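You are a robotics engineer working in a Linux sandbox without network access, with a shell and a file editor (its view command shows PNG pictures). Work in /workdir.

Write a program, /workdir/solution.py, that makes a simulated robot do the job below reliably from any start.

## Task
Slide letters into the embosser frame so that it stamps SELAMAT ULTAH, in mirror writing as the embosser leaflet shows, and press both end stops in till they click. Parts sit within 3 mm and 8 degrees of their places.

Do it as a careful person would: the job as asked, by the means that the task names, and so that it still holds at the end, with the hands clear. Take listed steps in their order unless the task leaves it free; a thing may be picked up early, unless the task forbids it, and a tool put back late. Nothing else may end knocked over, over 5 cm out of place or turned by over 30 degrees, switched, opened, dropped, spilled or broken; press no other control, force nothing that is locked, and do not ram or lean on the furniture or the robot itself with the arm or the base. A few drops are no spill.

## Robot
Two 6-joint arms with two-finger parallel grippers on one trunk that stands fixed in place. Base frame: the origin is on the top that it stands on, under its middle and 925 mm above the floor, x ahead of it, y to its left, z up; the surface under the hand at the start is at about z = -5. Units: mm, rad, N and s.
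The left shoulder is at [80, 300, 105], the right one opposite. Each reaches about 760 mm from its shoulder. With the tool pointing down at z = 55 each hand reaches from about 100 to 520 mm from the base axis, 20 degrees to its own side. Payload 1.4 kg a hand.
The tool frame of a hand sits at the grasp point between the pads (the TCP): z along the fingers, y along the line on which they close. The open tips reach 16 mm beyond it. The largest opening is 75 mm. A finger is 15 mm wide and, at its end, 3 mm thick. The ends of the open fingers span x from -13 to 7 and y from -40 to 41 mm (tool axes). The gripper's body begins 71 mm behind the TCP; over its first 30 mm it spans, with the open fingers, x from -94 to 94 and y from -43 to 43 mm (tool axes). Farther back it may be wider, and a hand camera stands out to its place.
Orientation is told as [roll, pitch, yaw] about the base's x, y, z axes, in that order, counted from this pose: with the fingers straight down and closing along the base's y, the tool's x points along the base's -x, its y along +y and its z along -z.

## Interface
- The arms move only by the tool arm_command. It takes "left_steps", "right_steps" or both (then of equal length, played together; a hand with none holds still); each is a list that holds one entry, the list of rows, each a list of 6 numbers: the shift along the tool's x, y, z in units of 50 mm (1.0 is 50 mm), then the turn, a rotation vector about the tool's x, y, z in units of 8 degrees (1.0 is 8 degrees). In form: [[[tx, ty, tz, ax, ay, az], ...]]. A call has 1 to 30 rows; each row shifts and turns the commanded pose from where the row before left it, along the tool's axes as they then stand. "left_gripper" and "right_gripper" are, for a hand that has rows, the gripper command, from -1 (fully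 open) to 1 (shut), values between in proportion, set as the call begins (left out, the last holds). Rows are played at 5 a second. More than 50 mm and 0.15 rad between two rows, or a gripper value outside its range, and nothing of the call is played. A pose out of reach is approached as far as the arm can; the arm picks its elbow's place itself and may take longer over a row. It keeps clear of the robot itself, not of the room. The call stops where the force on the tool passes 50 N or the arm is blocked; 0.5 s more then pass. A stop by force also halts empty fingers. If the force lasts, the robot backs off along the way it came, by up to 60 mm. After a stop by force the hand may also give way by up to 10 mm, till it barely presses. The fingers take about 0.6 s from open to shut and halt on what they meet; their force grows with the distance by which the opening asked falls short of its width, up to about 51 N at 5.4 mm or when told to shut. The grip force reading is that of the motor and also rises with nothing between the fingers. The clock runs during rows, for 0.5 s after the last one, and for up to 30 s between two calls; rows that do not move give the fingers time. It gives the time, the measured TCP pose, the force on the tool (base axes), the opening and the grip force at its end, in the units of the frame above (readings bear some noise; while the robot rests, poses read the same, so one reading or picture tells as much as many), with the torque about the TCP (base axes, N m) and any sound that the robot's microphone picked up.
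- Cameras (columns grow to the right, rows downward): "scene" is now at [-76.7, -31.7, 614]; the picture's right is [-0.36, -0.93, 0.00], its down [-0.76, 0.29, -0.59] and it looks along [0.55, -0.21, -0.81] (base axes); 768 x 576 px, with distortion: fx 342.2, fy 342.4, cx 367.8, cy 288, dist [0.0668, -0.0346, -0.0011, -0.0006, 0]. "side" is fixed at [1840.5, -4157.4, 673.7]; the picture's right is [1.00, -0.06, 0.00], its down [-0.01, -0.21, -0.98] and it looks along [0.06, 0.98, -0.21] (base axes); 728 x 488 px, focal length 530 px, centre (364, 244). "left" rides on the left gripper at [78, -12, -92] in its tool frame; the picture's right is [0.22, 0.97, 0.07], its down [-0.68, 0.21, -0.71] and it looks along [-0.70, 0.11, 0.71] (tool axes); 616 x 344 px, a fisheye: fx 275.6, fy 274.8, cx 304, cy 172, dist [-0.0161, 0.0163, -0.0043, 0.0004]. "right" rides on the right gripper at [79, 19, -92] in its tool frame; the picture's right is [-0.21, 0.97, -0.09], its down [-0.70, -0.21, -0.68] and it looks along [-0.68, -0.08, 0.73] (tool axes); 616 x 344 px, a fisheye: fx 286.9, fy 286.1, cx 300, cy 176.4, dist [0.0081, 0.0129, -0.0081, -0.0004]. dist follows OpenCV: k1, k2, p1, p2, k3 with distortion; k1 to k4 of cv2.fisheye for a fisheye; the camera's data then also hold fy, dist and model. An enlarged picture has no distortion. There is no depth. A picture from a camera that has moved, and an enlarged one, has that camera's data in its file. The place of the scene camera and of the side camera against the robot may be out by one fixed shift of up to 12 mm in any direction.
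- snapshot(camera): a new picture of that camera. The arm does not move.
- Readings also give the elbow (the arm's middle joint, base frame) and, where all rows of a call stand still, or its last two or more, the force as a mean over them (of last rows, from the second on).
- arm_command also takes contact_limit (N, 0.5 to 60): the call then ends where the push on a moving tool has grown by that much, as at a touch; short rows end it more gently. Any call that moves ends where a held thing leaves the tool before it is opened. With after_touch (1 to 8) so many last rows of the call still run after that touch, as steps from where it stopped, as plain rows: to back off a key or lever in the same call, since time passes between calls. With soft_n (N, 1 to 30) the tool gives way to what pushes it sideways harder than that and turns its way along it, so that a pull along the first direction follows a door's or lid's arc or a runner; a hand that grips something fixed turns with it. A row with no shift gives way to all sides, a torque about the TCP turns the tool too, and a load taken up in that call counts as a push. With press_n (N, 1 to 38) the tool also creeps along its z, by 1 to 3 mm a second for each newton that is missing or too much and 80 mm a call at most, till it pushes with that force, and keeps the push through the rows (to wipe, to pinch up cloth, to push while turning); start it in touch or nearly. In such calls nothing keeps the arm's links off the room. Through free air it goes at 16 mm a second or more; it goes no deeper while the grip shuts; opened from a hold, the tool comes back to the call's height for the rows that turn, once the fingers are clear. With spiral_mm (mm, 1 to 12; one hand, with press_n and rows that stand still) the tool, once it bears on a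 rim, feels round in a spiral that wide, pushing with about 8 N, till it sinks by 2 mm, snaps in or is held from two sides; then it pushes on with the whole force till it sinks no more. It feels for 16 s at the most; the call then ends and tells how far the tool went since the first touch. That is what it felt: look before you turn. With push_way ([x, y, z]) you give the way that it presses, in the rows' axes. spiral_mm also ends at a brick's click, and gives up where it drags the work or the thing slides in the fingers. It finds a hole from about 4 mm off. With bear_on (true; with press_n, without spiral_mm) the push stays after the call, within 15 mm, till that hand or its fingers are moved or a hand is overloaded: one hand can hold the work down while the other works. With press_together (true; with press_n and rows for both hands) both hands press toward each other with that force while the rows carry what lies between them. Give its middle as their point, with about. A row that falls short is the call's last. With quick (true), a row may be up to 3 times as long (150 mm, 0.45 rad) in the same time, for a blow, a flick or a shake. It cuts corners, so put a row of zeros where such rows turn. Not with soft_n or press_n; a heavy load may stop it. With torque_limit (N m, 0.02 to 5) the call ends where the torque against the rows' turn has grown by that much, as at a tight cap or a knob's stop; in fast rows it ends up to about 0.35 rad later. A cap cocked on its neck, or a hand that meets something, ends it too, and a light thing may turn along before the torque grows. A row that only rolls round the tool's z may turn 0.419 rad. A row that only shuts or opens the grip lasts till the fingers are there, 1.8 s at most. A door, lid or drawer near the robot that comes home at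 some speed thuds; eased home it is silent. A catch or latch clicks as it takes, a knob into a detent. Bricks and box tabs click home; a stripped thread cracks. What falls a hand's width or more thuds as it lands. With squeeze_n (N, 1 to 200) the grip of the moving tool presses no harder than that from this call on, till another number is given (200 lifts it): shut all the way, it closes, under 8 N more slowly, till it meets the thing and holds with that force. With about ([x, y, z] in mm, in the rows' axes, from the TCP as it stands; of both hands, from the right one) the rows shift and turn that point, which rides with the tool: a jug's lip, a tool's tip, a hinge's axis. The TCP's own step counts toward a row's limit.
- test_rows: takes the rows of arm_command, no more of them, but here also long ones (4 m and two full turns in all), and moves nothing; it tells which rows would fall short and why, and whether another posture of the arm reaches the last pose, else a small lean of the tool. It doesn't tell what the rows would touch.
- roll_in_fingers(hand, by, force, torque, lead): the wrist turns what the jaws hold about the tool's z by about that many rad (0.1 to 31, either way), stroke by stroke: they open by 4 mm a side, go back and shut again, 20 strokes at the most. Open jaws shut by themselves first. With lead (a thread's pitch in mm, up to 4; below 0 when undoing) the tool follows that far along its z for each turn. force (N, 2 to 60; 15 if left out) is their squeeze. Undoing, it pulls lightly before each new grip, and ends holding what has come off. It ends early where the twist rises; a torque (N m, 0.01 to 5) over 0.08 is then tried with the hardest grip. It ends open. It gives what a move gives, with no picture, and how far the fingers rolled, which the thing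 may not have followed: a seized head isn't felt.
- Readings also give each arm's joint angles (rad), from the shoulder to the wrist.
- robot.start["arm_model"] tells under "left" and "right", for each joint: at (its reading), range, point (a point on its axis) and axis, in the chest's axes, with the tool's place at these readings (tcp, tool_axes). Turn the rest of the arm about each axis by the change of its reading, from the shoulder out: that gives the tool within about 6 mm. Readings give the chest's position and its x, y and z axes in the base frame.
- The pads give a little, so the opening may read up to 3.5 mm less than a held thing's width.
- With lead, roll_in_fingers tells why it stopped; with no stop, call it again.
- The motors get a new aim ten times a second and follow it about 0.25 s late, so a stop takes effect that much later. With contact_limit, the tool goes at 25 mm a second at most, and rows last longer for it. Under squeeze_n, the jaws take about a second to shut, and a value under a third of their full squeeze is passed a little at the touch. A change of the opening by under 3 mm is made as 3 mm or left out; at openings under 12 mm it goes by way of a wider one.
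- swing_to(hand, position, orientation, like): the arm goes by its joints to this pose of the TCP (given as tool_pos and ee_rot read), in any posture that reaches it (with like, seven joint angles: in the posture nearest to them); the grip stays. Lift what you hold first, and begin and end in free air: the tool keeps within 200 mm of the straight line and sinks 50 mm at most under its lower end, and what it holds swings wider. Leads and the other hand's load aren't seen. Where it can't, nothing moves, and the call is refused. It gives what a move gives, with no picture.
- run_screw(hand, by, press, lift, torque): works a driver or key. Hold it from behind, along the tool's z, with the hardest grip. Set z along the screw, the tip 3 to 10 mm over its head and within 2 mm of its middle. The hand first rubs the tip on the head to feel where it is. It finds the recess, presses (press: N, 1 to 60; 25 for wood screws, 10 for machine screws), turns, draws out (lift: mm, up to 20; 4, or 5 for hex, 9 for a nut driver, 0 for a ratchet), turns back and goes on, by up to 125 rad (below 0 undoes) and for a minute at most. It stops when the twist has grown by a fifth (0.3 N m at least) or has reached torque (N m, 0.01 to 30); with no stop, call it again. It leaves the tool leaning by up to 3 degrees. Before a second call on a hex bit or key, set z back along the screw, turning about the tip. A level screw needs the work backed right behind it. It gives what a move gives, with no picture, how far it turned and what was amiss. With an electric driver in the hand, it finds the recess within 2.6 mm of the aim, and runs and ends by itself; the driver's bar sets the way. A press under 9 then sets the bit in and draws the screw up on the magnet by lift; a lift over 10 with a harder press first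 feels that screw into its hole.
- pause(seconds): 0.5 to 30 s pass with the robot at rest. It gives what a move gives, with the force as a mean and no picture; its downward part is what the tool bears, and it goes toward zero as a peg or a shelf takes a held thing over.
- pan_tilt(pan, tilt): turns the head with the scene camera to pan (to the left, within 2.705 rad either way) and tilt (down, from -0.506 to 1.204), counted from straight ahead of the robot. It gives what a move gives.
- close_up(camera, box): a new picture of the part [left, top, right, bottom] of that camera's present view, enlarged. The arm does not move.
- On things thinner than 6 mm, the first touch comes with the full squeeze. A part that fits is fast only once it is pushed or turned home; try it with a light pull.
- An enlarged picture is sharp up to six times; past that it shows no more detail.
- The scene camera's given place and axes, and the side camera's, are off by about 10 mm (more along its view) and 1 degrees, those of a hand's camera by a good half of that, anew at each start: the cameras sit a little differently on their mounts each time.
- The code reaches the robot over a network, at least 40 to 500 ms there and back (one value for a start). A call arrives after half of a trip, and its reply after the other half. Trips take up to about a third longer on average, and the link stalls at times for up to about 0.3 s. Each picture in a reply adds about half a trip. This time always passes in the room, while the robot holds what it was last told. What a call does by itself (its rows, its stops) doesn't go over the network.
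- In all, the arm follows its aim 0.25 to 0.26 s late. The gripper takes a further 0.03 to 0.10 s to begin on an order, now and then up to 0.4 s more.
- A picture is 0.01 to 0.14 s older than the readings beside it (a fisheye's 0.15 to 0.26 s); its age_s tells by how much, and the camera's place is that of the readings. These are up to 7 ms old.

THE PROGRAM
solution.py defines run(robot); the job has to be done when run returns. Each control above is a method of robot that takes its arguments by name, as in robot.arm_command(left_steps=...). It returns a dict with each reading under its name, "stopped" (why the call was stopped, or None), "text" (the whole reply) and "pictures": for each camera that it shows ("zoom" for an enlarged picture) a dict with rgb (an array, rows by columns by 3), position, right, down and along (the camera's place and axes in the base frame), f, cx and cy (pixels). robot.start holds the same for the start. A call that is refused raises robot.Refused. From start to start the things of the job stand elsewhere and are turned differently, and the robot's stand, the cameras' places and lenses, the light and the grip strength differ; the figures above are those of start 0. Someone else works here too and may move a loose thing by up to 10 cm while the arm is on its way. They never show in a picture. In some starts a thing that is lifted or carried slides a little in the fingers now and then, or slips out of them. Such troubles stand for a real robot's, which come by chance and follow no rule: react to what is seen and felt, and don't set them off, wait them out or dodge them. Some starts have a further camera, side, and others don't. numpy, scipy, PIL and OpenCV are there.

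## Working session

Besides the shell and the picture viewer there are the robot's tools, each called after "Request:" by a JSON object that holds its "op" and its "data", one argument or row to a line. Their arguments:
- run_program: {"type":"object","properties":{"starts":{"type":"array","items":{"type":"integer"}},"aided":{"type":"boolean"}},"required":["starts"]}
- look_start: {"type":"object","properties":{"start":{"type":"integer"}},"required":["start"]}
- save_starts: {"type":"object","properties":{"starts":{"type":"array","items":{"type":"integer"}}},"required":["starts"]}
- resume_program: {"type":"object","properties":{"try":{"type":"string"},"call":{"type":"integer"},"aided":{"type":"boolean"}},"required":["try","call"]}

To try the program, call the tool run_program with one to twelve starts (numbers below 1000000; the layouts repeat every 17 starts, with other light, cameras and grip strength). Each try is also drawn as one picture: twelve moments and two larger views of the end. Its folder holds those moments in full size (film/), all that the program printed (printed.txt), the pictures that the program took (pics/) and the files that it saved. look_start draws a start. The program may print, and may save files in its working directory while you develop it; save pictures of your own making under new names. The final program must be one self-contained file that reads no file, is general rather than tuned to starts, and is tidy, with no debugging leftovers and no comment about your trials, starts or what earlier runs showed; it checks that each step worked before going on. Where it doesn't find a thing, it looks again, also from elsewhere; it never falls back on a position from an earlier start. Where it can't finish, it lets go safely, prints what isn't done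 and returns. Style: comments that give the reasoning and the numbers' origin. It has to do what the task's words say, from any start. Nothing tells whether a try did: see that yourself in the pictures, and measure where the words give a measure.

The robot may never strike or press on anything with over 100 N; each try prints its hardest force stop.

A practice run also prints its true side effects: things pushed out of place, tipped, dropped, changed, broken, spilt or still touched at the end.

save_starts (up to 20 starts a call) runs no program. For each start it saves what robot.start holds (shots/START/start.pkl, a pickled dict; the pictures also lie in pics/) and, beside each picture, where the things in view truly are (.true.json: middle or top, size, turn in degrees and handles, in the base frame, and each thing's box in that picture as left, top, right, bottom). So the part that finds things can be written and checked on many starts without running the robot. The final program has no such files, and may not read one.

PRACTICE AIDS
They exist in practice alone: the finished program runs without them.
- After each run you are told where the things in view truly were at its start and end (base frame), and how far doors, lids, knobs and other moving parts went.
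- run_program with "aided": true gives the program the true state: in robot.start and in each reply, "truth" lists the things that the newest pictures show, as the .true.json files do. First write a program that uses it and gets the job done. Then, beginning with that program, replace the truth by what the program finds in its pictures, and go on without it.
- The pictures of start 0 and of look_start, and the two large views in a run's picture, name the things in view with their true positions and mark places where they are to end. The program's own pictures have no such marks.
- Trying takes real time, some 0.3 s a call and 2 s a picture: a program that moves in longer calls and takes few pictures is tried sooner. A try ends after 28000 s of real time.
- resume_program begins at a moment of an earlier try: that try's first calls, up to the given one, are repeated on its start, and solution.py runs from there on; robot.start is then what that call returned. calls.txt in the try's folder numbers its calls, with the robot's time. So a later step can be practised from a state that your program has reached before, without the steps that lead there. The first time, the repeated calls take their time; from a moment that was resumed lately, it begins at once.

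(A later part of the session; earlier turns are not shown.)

View /workdir/view/a.png

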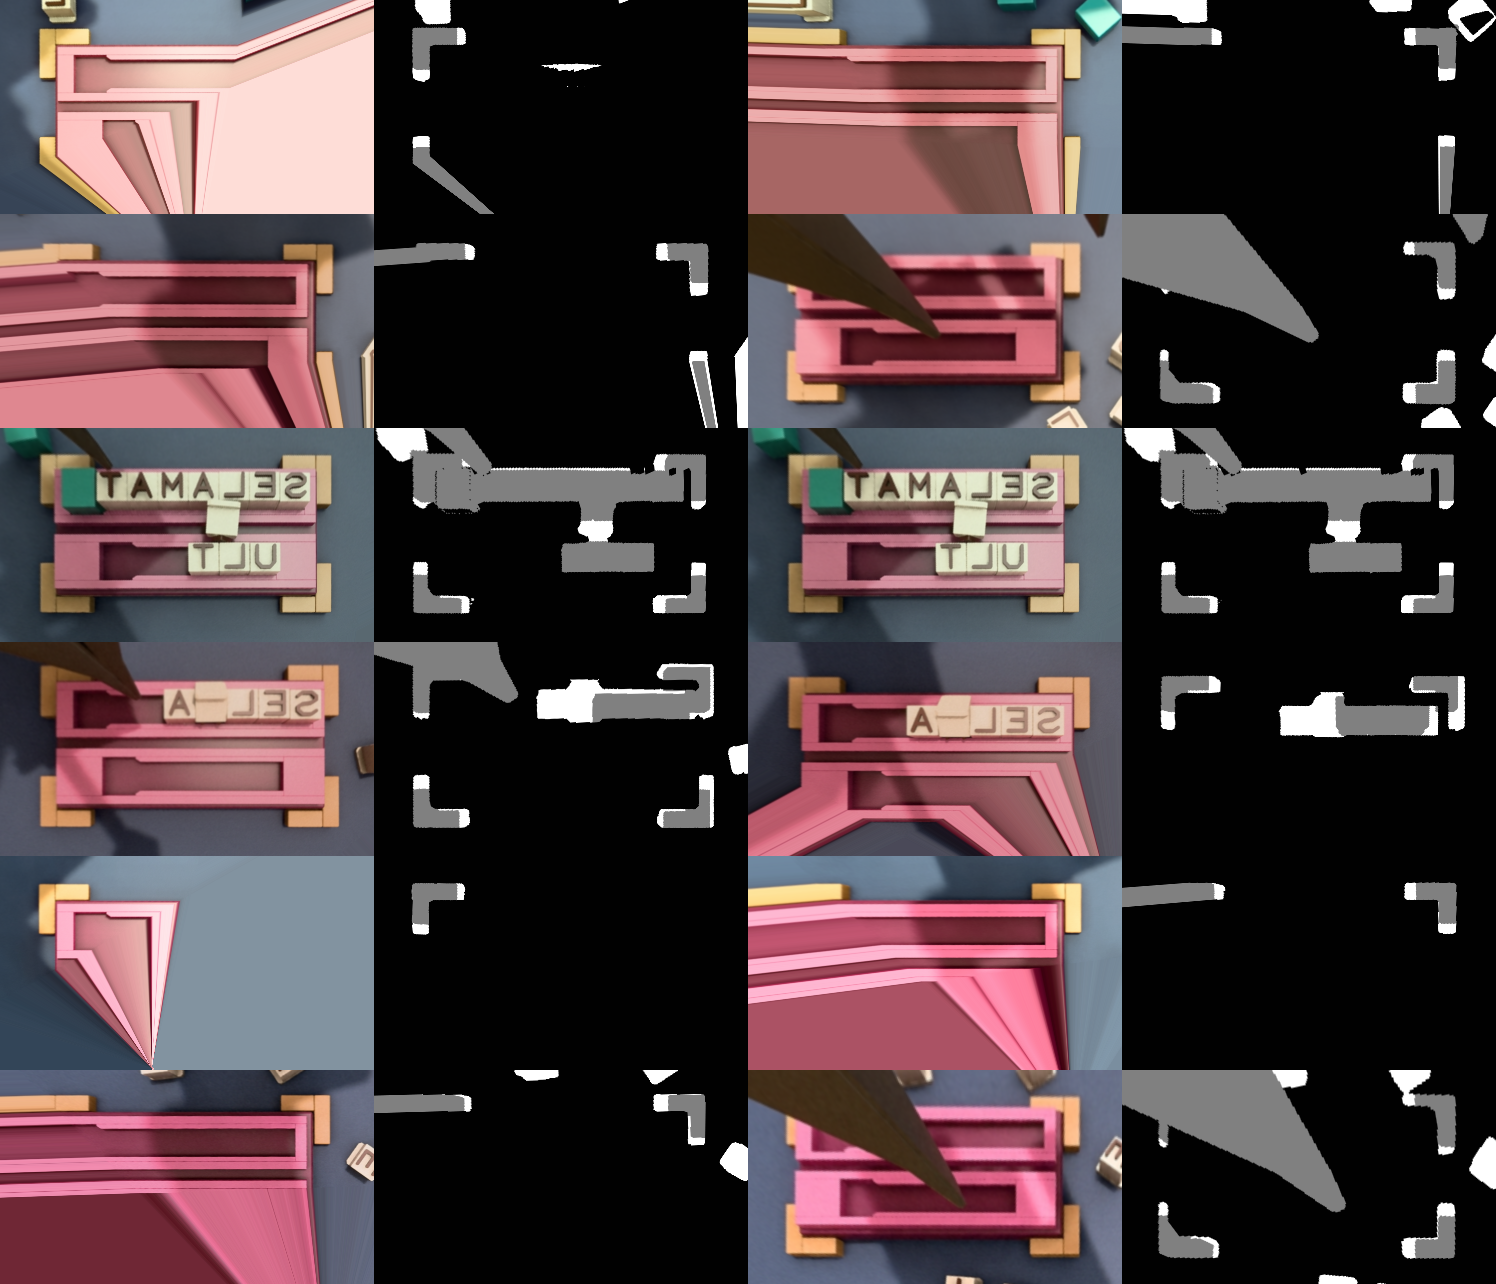

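```bash
cd /workdir/dev; ls; wc -l src/*.py
```

```text
base0.py
build.py
calls.py
drop.py
ds.py
e1.py
e2.py
e3.py
e4.py
ed.py
fit0.py
fr2.py
hooks.py
lg
lib.py
logs.py
m1.pkl
m4.pkl
mkdrop.py
mod0.py
mont.py
off.py
old
ov.py
rec.py
rp.py
show.py
src
stats.py
t.py
t_ask.py
t_ba.py
t_ba2.py
t_ba3.py
t_cal.py
t_cal2.py
t_cal3.py
t_col.py
t_dip.py
t_dz.py
t_err.py
t_fall.py
t_fr.py
t_fr2.py
t_hand.py
t_held.py
t_held2.py
t_id.py
t_id2.py
t_k.py
t_loc.py
t_plan.py
t_play.py
t_reach.py
t_shape.py
t_sp.py
t_spot.py
t_tr.py
t_vote.py
x_ins.py
x_play.py
x_rep.py
x_survey.py
    21 src/p0_head.py
   316 src/p1_geometry.py
   211 src/p2_picture.py
   251 src/p3_arm.py
   183 src/p4_board.py
   203 src/p5_parts.py
   285 src/p6_plan.py
   261 src/p7_job.py
   255 src/p8_set.py
  1986 total
```

```bash
cd /workdir/dev; cat src/p0_head.py src/p1_geometry.py src/p2_picture.py
```

```text
"""Sets SELAMAT ULTAH in the embosser frame and presses both end stops in.

The leaflet says "drop in at the left, slide to the right": S E L A M A T and an end stop in
the far channel, then U L T A H and an end stop in the near one. The letters are mirrored, so
the first of a word ends at the right, and their heads point away from the robot.

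The arms are read some degrees and up to a centimetre wrong, while a part has half a
millimetre of play in its pocket, and the scene camera may hang metres away. So all is done
with the hand cameras: they are calibrated on their own fingers and on the board, and every
grasp and insertion is steered by what one picture shows of fingers, part and frame together.

Lengths are in mm and angles in rad. A pose is a 4 x 4 matrix, or a stack of them.
"""
import copy
import itertools
from collections import Counter, namedtuple

import cv2
import numpy as np
from scipy.spatial import ConvexHull
from scipy.spatial.transform import Rotation


# ---------------------------------------------------------------------------------------------
# Poses
# ---------------------------------------------------------------------------------------------

DEG = np.pi / 180
X, Y, Z = 0, 1, 2


def shift(x=0.0, y=0.0, z=0.0):
    offset = np.stack(np.broadcast_arrays(x, y, z), -1)
    pose = np.tile(np.eye(4), offset.shape[:-1] + (1, 1))
    pose[..., :3, 3] = offset
    return pose


def turn(axis, angle):
    pose = np.tile(np.eye(4), np.shape(angle) + (1, 1))
    i, j = (axis + 1) % 3, (axis + 2) % 3
    pose[..., i, i] = pose[..., j, j] = np.cos(angle)
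    pose[..., j, i] = np.sin(angle)
    pose[..., i, j] = -np.sin(angle)
    return pose


def inv(pose):
    return np.linalg.inv(pose)


def place_of(pose):
    return pose[..., :3, 3]


def apply(pose, points):
    """Points (n x 3, or a single one) carried by a pose, or by each pose of a stack."""
    points = np.asarray(points, float)
    turned = points @ np.swapaxes(pose[..., :3, :3], -1, -2)
    return turned + (pose[..., None, :3, 3] if pose.ndim > 2 and points.ndim > 1 else place_of(pose))


def from_step(step):
    """The pose for a step of six numbers: a shift, then a rotation vector."""
    pose = shift(*step[:3])
    pose[:3, :3] = Rotation.from_rotvec(step[3:]).as_matrix()
    return pose


def to_step(pose):
    return np.r_[place_of(pose), Rotation.from_matrix(pose[:3, :3]).as_rotvec()]


def yaw_of(pose):
    return np.arctan2(pose[..., Y, X], pose[..., X, X])


def length(vectors):
    return np.linalg.norm(vectors, axis=-1)


def unit(vectors):
    return vectors / np.maximum(length(vectors), 1e-9)[..., None]


def grid(*axes):
    """All combinations of the given values, as one flat array for each axis."""
    return [values.ravel() for values in np.meshgrid(*axes, indexing="ij")]


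FINGERS_DOWN = turn(Y, np.pi)


# ---------------------------------------------------------------------------------------------
# Shapes
#
# The sizes are the set's nominal ones, measured in close-ups. A real set is larger or smaller
# by one factor across and another in height; both are measured when the job begins.
# ---------------------------------------------------------------------------------------------

ROWS = ("SELAMAT", "ULTAH")     # far channel, near channel
STOP = "stop"
BLANK = "tile"                  # a tile whose letter hasn't been seen
FALLEN = "fallen part"          # one that lies askew on or against the frame
SAME_HALF_TURNED = ("S", "H", STOP)

# A part's axes: x along the channel, y toward the letter's head, z up from the middle of its foot.
TILE_BODY = np.array([20.0, 19.0, 19.0])
TILE_FOOT = np.array([20.0, 26.0, 2.8])     # runs under the channel's lips
FOOT_CHAMFER = 1.7
LETTER_SIZE = np.array([11.3, 13.7])        # between the middles of the outer strokes
STROKE_RADIUS = 1.1
LETTER_TOP = 22.0
STOP_BODY = np.array([21.7, 25.3, 17.9])
FALLEN_BODY = np.array([29.0, 29.0, 32.0])  # about the room that a part takes up, however it lies

# The strokes as they read unmirrored, in a unit square. F and K are spare tiles of the set,
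# listed so that they aren't taken for an E or an A.
STROKES = {
    "S": [[(1, .85), (.75, 1), (.25, 1), (0, .82), (0, .65), (.25, .53), (.75, .47), (1, .35),
           (1, .18), (.75, 0), (.25, 0), (0, .15)]],
    "E": [[(1, 1), (0, 1), (0, 0), (1, 0)], [(0, .5), (.8, .5)]],
    "L": [[(0, 1), (0, 0), (1, 0)]],
    "A": [[(0, 0), (.5, 1), (1, 0)], [(.18, .35), (.82, .35)]],
    "M": [[(0, 0), (0, 1), (.5, .35), (1, 1), (1, 0)]],
    "T": [[(0, 1), (1, 1)], [(.5, 1), (.5, 0)]],
    "U": [[(0, 1), (0, .2), (.25, 0), (.75, 0), (1, .2), (1, 1)]],
    "H": [[(0, 0), (0, 1)], [(1, 0), (1, 1)], [(0, .5), (1, .5)]],
    "F": [[(1, 1), (0, 1), (0, 0)], [(0, .5), (.8, .5)]],
    "K": [[(0, 0), (0, 1)], [(1, 1), (0, .45)], [(.3, .6), (1, 0)]],
}

# The frame's axes are those of the parts in it, from the middle of its underside.
FRAME_TOP = 20.0
CHANNEL_DEPTH = 7.0
ROW_Y = (23.0, -23.0)
ROW_START = (-80.75, -60.55)    # the pocket's left wall
ROW_END = (84.1, 64.1)          # the channel's closed end
POCKET = np.array([23.4, 27.0])
SLOT_WIDTH = 20.2               # between the lips
RAIL_HALF = np.array([92.0, 19.0])
RAIL_FOOT = 13.5
FRAME_HALF = np.array([96.0, 46.0])
HOLDER_HALF = np.array([111.0, 61.0])       # round the blocks that hold the frame's corners
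HOLDER_BLOCK = np.array([30.0, 13.0])       # two of them make an L at each corner
HOLDER_TOP = 8.0
FILLED_TOP = FRAME_TOP - CHANNEL_DEPTH + LETTER_TOP

# The board, in the frame's axes. A white line runs round it.
BOARD_Y = 30.0
BOARD_HALF = np.array([380.0, 165.0])
BORDER_HALF = np.array([366.0, 150.6])
BORDER_HEIGHT = 0.6
LETTERING_CORNER = (-140, -85)  # the board's name is printed to the left of this and nearer
BOARD_THICKNESS = 13.0
LEAFLET_LEAN = 0.47             # it stands behind the board and recedes by this much for each mm of height

# Sections through a finger in tool axes: z, x of the back and front edge, y of the inner and
# outer face counted from half the opening.
FINGER = ((16.0, -4.9, 6.7, -0.4, 2.3), (-11.9, -29.3, 7.7, 0.45, 6.7), (-55.0, -67.3, 8.6, 3.0, 24.0))
FINGERTIPS = np.array([0.0, 0.0, 16.0])
PAD_MIDDLE = np.array([-0.5, 0.0, 12.0])    # of the patch that holds a part

# Materials, numbered by how bright they are in a picture's red channel.
DARK, BACKGROUND, TEAL, WHITE = -1, 0, 0.25, 1


def prism(corners, low, high):
    return np.array([(x, y, z) for x, y in corners for z in (low, high)], float)


def rectangle(half_x, half_y):
    """Its corners, anticlockwise."""
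    return np.array([(-half_x, -half_y), (half_x, -half_y), (half_x, half_y), (-half_x, half_y)])


def sample_lines(lines, spacing):
    """Points spread along straight lines, and the lines' direction at each."""
    points, directions = [], []
    for a, b in lines:
        count = max(1, int(length(b - a) / spacing))
        points += [a + (b - a) * (k + 0.5) / count for k in range(count)]
        directions += [unit(b - a)] * count
    return np.array(points), np.array(directions)


class Solid:
    """A union of convex pieces, each given as a material and its corners."""

    def __init__(self, pieces, spacing=1.2, creases=True):
        self.pieces, self.creases, self.planes = pieces, creases, []
        self.corners = np.vstack([corners for _, corners in pieces])
        lines = []
        for _, corners in pieces:
            planes = ConvexHull(corners).equations
            planes = planes[np.unique(planes.round(4) + 0.0, axis=0, return_index=True)[1]]
            on_plane = np.abs(corners @ planes[:, :3].T + planes[:, 3]) < 1e-3
            # Lines under 1.6 mm only stand for the round ends of strokes.
            lines += [(corners[i], corners[j]) for i, j in itertools.combinations(range(len(corners)), 2)
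                      if (on_plane[i] & on_plane[j]).sum() >= 2 and length(corners[i] - corners[j]) > 1.6]
            self.planes.append(planes)
        self.points, self.directions = sample_lines(lines, spacing)

    def above(self, height):
        """The same solid, with only those of its edges whose z is greater than this."""
        upper, kept = copy.copy(self), self.points[:, Z] > height
        upper.points, upper.directions = self.points[kept], self.directions[kept]
        return upper

    def among(self, things):
        """The same solid, partly hidden by the (solid, pose in this one's axes) pairs."""
        whole = copy.copy(self)
        whole.pieces = self.pieces + [piece for solid, _ in things for piece in solid.pieces]
        whole.planes = self.planes + [planes @ inv(pose) for solid, pose in things for planes in solid.planes]
        return whole

    def _cast(self, eye, rays):
        """For each ray the distance, material and normal of what it meets first."""
        distance = np.full(len(rays), np.inf)
        material = np.full(len(rays), BACKGROUND, float)
        normal = np.zeros((len(rays), 3))
        for planes, (piece_material, _) in zip(self.planes, self.pieces):
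            slope = rays @ planes[:, :3].T
            slope[np.abs(slope) < 1e-12] = 1e-12
            crossing = -(planes[:, :3] @ eye + planes[:, 3]) / slope
            entries = np.where(slope < 0, crossing, -np.inf)
            entry = entries.max(1)
            hit = (entry < np.where(slope > 0, crossing, np.inf).min(1)) & (entry > 0) & (entry < distance)
            distance[hit], material[hit] = entry[hit], piece_material
            normal[hit] = planes[entries.argmax(1)[hit], :3]
        return distance, material, normal

    def edges(self, eye):
        """The edge points seen from eye: place, direction, a way across, and whether that way is
        the brighter side (1), the darker (-1) or may be either (0)."""
        rays = self.points - eye
        distance = length(rays)
        across = np.cross(unit(rays), self.directions)
        broadside = length(across) > 0.25
        across = unit(across)
        # A ray just to each side of a point tells whether it is hidden, and what the edge parts.
        (far_a, a, normal_a), (far_b, b, normal_b) = (
            self._cast(eye, unit(rays + side * across)) for side in (0.05, -0.05))
        crease = ((normal_a * normal_b).sum(1) < 0.5) & (a != DARK) & self.creases
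        seen = (np.abs(np.minimum(far_a, far_b) - distance) < 0.4) & ((a != b) | crease) & broadside
        brighter = np.where(np.abs(a - b) > 1.5, np.sign(a - b), 0)
        return self.points[seen], self.directions[seen], across[seen], brighter[seen]


class Outline:
    """Level closed loops with the brighter side on their left."""

    def __init__(self, loops, spacing):
        lines = [line for loop in loops for line in zip(loop, np.roll(loop, -1, 0))]
        self.points, self.directions = sample_lines(lines, spacing)

    def edges(self, _eye):
        return self.points, self.directions, np.cross([0, 0, 1], self.directions), np.ones(len(self.points))


def letter_lines(letter):
    return [(np.array(line) - 0.5) * LETTER_SIZE * [-1, 1] for line in STROKES.get(letter, [])]


def body_of(kind):
    return {STOP: STOP_BODY, FALLEN: FALLEN_BODY}.get(kind, TILE_BODY)


def part_solid(kind, scale):
    body = body_of(kind)
    if kind in (STOP, FALLEN):
        return Solid([(TEAL, prism(rectangle(*body[:2] / 2), 0, body[Z]) * scale)])
    half_x, half_y = TILE_FOOT[:2] / 2
    foot = np.vstack([rectangle(half_x, half_y - FOOT_CHAMFER), rectangle(half_x - FOOT_CHAMFER, half_y)])
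    pieces = [(WHITE, prism(rectangle(*body[:2] / 2), TILE_FOOT[Z], body[Z])),
              (WHITE, prism(foot, 0, TILE_FOOT[Z]))]
    for line in letter_lines(kind):
        for a, b in zip(line, line[1:]):
            along = unit(b - a) * STROKE_RADIUS
            across = np.array([-along[1], along[0]])
            stroke = [end + out * beyond * along + side * across for end, out in ((a, -1), (b, 1))
                      for beyond, side in ((0, 1), (0, -1), (0.9, 0.5), (0.9, -0.5))]
            pieces.append((DARK, prism(stroke, body[Z], LETTER_TOP)))
    return Solid([(material, corners * scale) for material, corners in pieces])


def fingers_solid(gap):
    pieces = []
    for side in (-1, 1):
        sections = [[(x, side * (gap / 2 + y), z) for x in (back, front) for y in (inner, outer)]
                    for z, back, front, inner, outer in FINGER]
        pieces += [(DARK, np.array(low + high)) for low, high in zip(sections, sections[1:])]
    return Solid(pieces, creases=False)


def blocks_solid(scale):
    return Solid([(WHITE, prism((rectangle(*half) + HOLDER_HALF - half) * corner, 0, HOLDER_TOP) * scale)
                  for corner in rectangle(1, 1) for half in (HOLDER_BLOCK / 2, HOLDER_BLOCK[::-1] / 2)])


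def holder_solid(scale):
    """The room that the frame takes up, with its corner blocks and both rows filled."""
    rows = np.array([ROW_END[0], ROW_Y[0] + TILE_BODY[Y] / 2])
    return Solid([(WHITE, prism(rectangle(*half), 0, top) * scale)
                  for half, top in ((HOLDER_HALF, HOLDER_TOP), (FRAME_HALF, FRAME_TOP), (rows, FILLED_TOP))])


def channel_side(start, end):
    """The far side of a pocket and its slot. The lip begins with a step of 1.4 mm and a lead-in of 2.9 mm."""
    lips, wall = start + POCKET[X], POCKET[Y] / 2
    return np.array([(start, wall), (lips, wall), (lips, wall - 1.4), (lips + 2.9, SLOT_WIDTH / 2), (end, SLOT_WIDTH / 2)])


def frame_solid(scale, extra_pieces):
    """The two bright rails, built of end blocks, walls and lips. The dark base has rounded edges, so it only hides."""
    pieces, (half_x, half_y), wall = [], RAIL_HALF, POCKET[Y] / 2
    for y, start, end in zip(ROW_Y, ROW_START, ROW_END):
        blocks = [(np.transpose(grid(xs, (-half_y, half_y))), RAIL_FOOT) for xs in ((-half_x, start), (end, half_x))]
        for side in ([1, 1], [1, -1]):
            blocks += [(np.transpose(grid((start, end), (wall, half_y))) * side, RAIL_FOOT),
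                       (np.vstack([channel_side(start, end)[1:], (end, wall)]) * side, RAIL_FOOT + TILE_FOOT[Z])]
        pieces += [(WHITE, prism(corners + [0, y], low, FRAME_TOP) * scale) for corners, low in blocks]
    base = Solid([(DARK, prism(rectangle(*FRAME_HALF), 0, RAIL_FOOT - 1) * scale)])
    return Solid(pieces + extra_pieces, spacing=2.0).among([(base, np.eye(4))])


def frame_outline(scale):
    """Only the edges of the frame's bright top, for pictures from farther off."""
    loops = []
    for y, start, end in zip(ROW_Y, ROW_START, ROW_END):
        side = channel_side(start, end)
        loops += [loop + [0, y] for loop in (rectangle(*RAIL_HALF), np.vstack([side, side[::-1] * [1, -1]]))]
    return Outline([np.c_[loop, np.full(len(loop), FRAME_TOP)] * scale for loop in loops], 2.0)


def border_outline(scale):
    return Outline([np.c_[rectangle(*BORDER_HALF) + [0, BOARD_Y], np.full(4, BORDER_HEIGHT)] * scale], 4.0)


# ---------------------------------------------------------------------------------------------
# Pictures, and fitting shapes to their edges
# ---------------------------------------------------------------------------------------------

# Grain makes slopes of 1 or 2 grey levels a pixel; at this one an edge is half sure.
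SURE_SLOPE = 4.3


class Picture:
    """An enlarged, and so undistorted, picture of a hand camera."""

    def __init__(self, data, arm):
        self.rgb = cv2.GaussianBlur(np.asarray(data["rgb"], np.float32), (0, 0), 0.7)
        # On a root scale, which keeps the contrast of mid-grey, edges in the hand's shadow count too.
        self.root = 2 * np.sqrt(128 * (self.rgb + 8))
        self.focal, self.centre = data["f"], np.array([data["cx"], data["cy"]])
        self.size = np.array(self.rgb.shape[1::-1])
        self.arm, self.joints, self.gap = arm, arm.joints, arm.gap
        self.correction = np.zeros(6)       # what the board shows of the camera's pose beyond the readings

    @property
    def tool(self):
        return self.arm.true_pose(self.joints) @ from_step(self.correction)

    @property
    def camera(self):
        return self.tool @ self.arm.mount

    def pixels(self, points):
        """Where points given in the camera's axes appear."""
        return points[..., :2] / np.maximum(points[..., 2:], 1.0) * self.focal + self.centre

    def rays(self, pixels):
        return np.concatenate([(pixels - self.centre) / self.focal, np.ones_like(pixels[..., :1])], -1)

    def on_level(self, pixels, height):
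        """Where the rays through these pixels meet a level plane."""
        camera = self.camera
        rays = self.rays(np.asarray(pixels, float)) @ camera[:3, :3].T
        return place_of(camera) + rays * (height - camera[Z, 3]) / np.minimum(rays[..., 2:], -1e-3)

    def inside(self, pixels, margin=2):
        return ((pixels >= margin) & (pixels < self.size - 1 - margin)).all(-1)

    def colours(self, points, hidden):
        """The colours at a table of points (base axes), and whether the picture shows each."""
        points = apply(inv(self.camera), points)
        pixels = self.pixels(points)
        return read(self.rgb, pixels), self.inside(pixels) & (points[..., Z] > 20) & (read(hidden, pixels) == 0)

    def cover(self, things, margin, only=None):
        """A mask of what the (solid, pose in the camera's axes) pairs hide, wider by margin pixels;
        if a material is given, only of their pieces of that."""
        mask = np.zeros(self.rgb.shape[:2], np.uint8)
        for solid, pose in things:
            for material, corners in solid.pieces:
                points = apply(pose, corners)
                if points[:, Z].max() > 20 and only in (None, material):
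                    hull = cv2.convexHull(self.pixels(points).round().astype(np.int32))
                    cv2.fillConvexPoly(mask, hull, 1)
                    cv2.polylines(mask, [hull], True, 1, 1 + 2 * int(margin))
        return mask

    def behind_hand(self):
        """A mask of the fingers, wider by 1 mm at their tips, and of the gripper's body."""
        tool = inv(self.arm.mount)
        mask = self.cover([(fingers_solid(self.gap), tool)], 1 + self.focal / 130)
        columns, rows = np.meshgrid(np.arange(self.size[0]), np.arange(self.size[1]))
        rays = self.rays(np.dstack([columns, rows]).astype(float)) @ tool[:3, :3]
        # From the camera, the body hides all that is more than 72 degrees off the tool's z.
        mask[-rays[..., X] > 3 * rays[..., Z]] = 1
        return mask


def read(image, pixels):
    """An image's values between its pixels."""
    pixels = np.atleast_2d(pixels).astype(np.float32)
    table = pixels if pixels.ndim == 3 else pixels[:, None]
    values = cv2.remap(image, table[..., 0], table[..., 1], cv2.INTER_LINEAR, borderMode=cv2.BORDER_REPLICATE)
    return values if pixels.ndim == 3 else values[:, 0]


class Edges:
    """The edge points of a shape at a pose (in the camera's axes) that a picture should show."""

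    def __init__(self, picture, shape, pose, hidden=None):
        points, directions, across, brighter = shape.edges(place_of(inv(pose)))
        pixels = picture.pixels(apply(pose, points))
        seen = picture.inside(pixels) & (apply(pose, points)[:, Z] > 20)
        if hidden is not None and seen.any():
            seen &= read(hidden, pixels) == 0
        self.picture, self.points, self.pixels, self.brighter = picture, points[seen], pixels[seen], brighter[seen]
        along, across = (picture.pixels(apply(pose, self.points + 0.1 * way[seen])) - self.pixels
                         for way in (directions, across))
        self.along = unit(along)
        self.normals = self.along[:, ::-1] * [-1, 1]
        self.normals *= np.sign((across * self.normals).sum(1))[:, None]
        self.found, self.weights = self.pixels, np.zeros(len(self.points))

    def profiles(self, offsets, ridge=None):
        """For each point, how steeply the colour changes at these offsets (pixels) across its edge or,
        with a ridge image, how high that is there."""
        line = self.pixels[:, None] + offsets[:, None] * self.normals[:, None]
        image = self.picture.root if ridge is None else ridge
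        values = np.mean([read(image, line + side * self.along[:, None]) for side in (-1.5, 0, 1.5)], 0)
        if ridge is not None:
            return values
        slope = np.gradient(values, offsets[1] - offsets[0], axis=1)
        return length(slope) * (slope[..., 0] * self.brighter[:, None] >= 0)

    def search(self, reach, ridge=None):
        """Looks for the highest peak of each profile, up to reach pixels off."""
        if not len(self.points):
            return self
        step = float(np.clip(reach / 12, 0.5, 1.0))
        offsets = np.arange(-int(reach / step) - 1, int(reach / step) + 2) * step
        strength = self.profiles(offsets, ridge)
        before, here, after = strength[:, :-2], strength[:, 1:-1], strength[:, 2:]
        peaks = here * (here > before) * (here >= after)
        best = np.arange(len(peaks)), (peaks * np.exp(-(offsets[1:-1] / reach) ** 2)).argmax(1)
        between = 0.5 * (before - after) / np.minimum(before - 2 * here + after, -1e-6)
        offset = offsets[1:-1][best[1]] + step * np.clip(between[best], -0.5, 0.5)
        self.found = self.pixels + offset[:, None] * self.normals
        self.weights = np.minimum(peaks[best] / (2 * SURE_SLOPE), 1)
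        return self

    def misses(self, pose):
        """How far across its edge each point was found from where this pose puts it, in pixels."""
        return ((self.found - self.picture.pixels(apply(pose, self.points))) * self.normals).sum(1)

    def slopes(self, pose_for, count):
        """How the points move across their edges with each of count numbers that set the pose."""
        now = self.misses(pose_for(np.zeros(count)))
        return np.stack([(now - self.misses(pose_for(1e-4 * way))) / 1e-4 for way in np.eye(count)], 1)

    def share(self, pose, within):
        """The share of the points that were found within so many pixels of where the pose puts
        them. A step of 16 grey levels counts half; grain and thin seams hardly count."""
        if len(self.points) < 20:
            return 0.0
        step = length(np.subtract(*(read(self.picture.root, self.found + side * self.normals) for side in (3, -3))))
        return np.mean((np.abs(self.misses(pose)) < within) * (self.weights > 0.25) * step ** 2 / (step ** 2 + 16 ** 2))


def robust(misses, width):
    """Weights that fade for points that have caught a wrong edge."""
    return 1 / (1 + (misses / width) ** 2) ** 2


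def fit(picture, shape, pose, hidden, doubt, reach, axes=None):
    """Moves a shape from a guessed pose (camera's axes) onto the picture's edges.

    doubt is how wrong the guess may be along and about the given axes, or else the shape's own.
    reach is how far off, in mm, its edges are looked for at first. Returns the pose and the share
    of the edge points that agree with it.
    """
    doubt = np.asarray(doubt, float)
    per_mm = picture.focal / max(pose[Z, 3], 60.0)
    axes = pose if axes is None else axes
    guess, total = inv(axes) @ pose, np.zeros(6)

    def pose_for(change):
        return axes @ from_step(total + change) @ guess

    last = max(1.5, 0.4 * per_mm)
    for width in np.r_[np.geomspace(max(reach * per_mm, last), last, 5), last]:
        edges = Edges(picture, shape, pose, hidden).search(width)
        if len(edges.points) < 20:
            return pose, 0.0
        misses, slopes = edges.misses(pose), edges.slopes(pose_for, 6)
        change = np.zeros(6)
        for narrowing in (1, 2, 3, 3):
            # Neighbouring points err together, so each counts as if it were off by the search's width.
            weights = edges.weights * robust(misses - slopes @ change, width / narrowing) * (2 / width) ** 2
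            change = np.linalg.solve(slopes.T @ (slopes * weights[:, None]) + np.diag(doubt ** -2),
                                     slopes.T @ (weights * misses) - total / doubt ** 2)
        pose = pose_for(change)
        total += change
    return pose, edges.share(pose, 0.6 * last)


def locate(picture, shape, pose, hidden, doubt, axes=None):
    """As fit, for a shape whose edges lie so close side by side that a fit could catch the wrong
    ones. All shifts up to three times the doubt are scanned first, and the best three refined."""
    axes, spread = pose if axes is None else axes, np.asarray(doubt[:3], float)
    edges = Edges(picture, shape, pose, hidden)
    if len(edges.points) < 20:
        return pose, 0.0

    def pose_for(change):
        return axes @ shift(*change) @ inv(axes) @ pose

    pitch = spread.max() / 5
    shifts = np.stack(grid(*(np.arange(-count, count + 1) * pitch for count in np.round(3 * spread / pitch))), 1)
    shifts = shifts[length(shifts / spread) <= 3.3]
    moves = (shifts @ edges.slopes(pose_for, 3).T).round().astype(int)
    reach = np.abs(moves).max() + 1
    strength = edges.profiles(np.arange(-reach, reach + 1.0))
    sure = strength ** 2 / (strength ** 2 + SURE_SLOPE ** 2)
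    # At the rim of the scan, a shift has to match better by 0.05.
    odds = 0.005 * length(shifts / spread) ** 2
    scores = sure[np.arange(len(sure)), moves + reach].mean(1) - odds
    found = []
    for _ in range(3):
        best = scores.argmax()
        fitted, share = fit(picture, shape, pose_for(shifts[best]), hidden, doubt, max(2 * pitch, 1.2), axes)
        found.append((share - odds[best], fitted, share))
        scores[np.abs(moves - moves[best]).mean(1) < 2] = -np.inf
    return max(found, key=lambda each: each[0])[1:]
```

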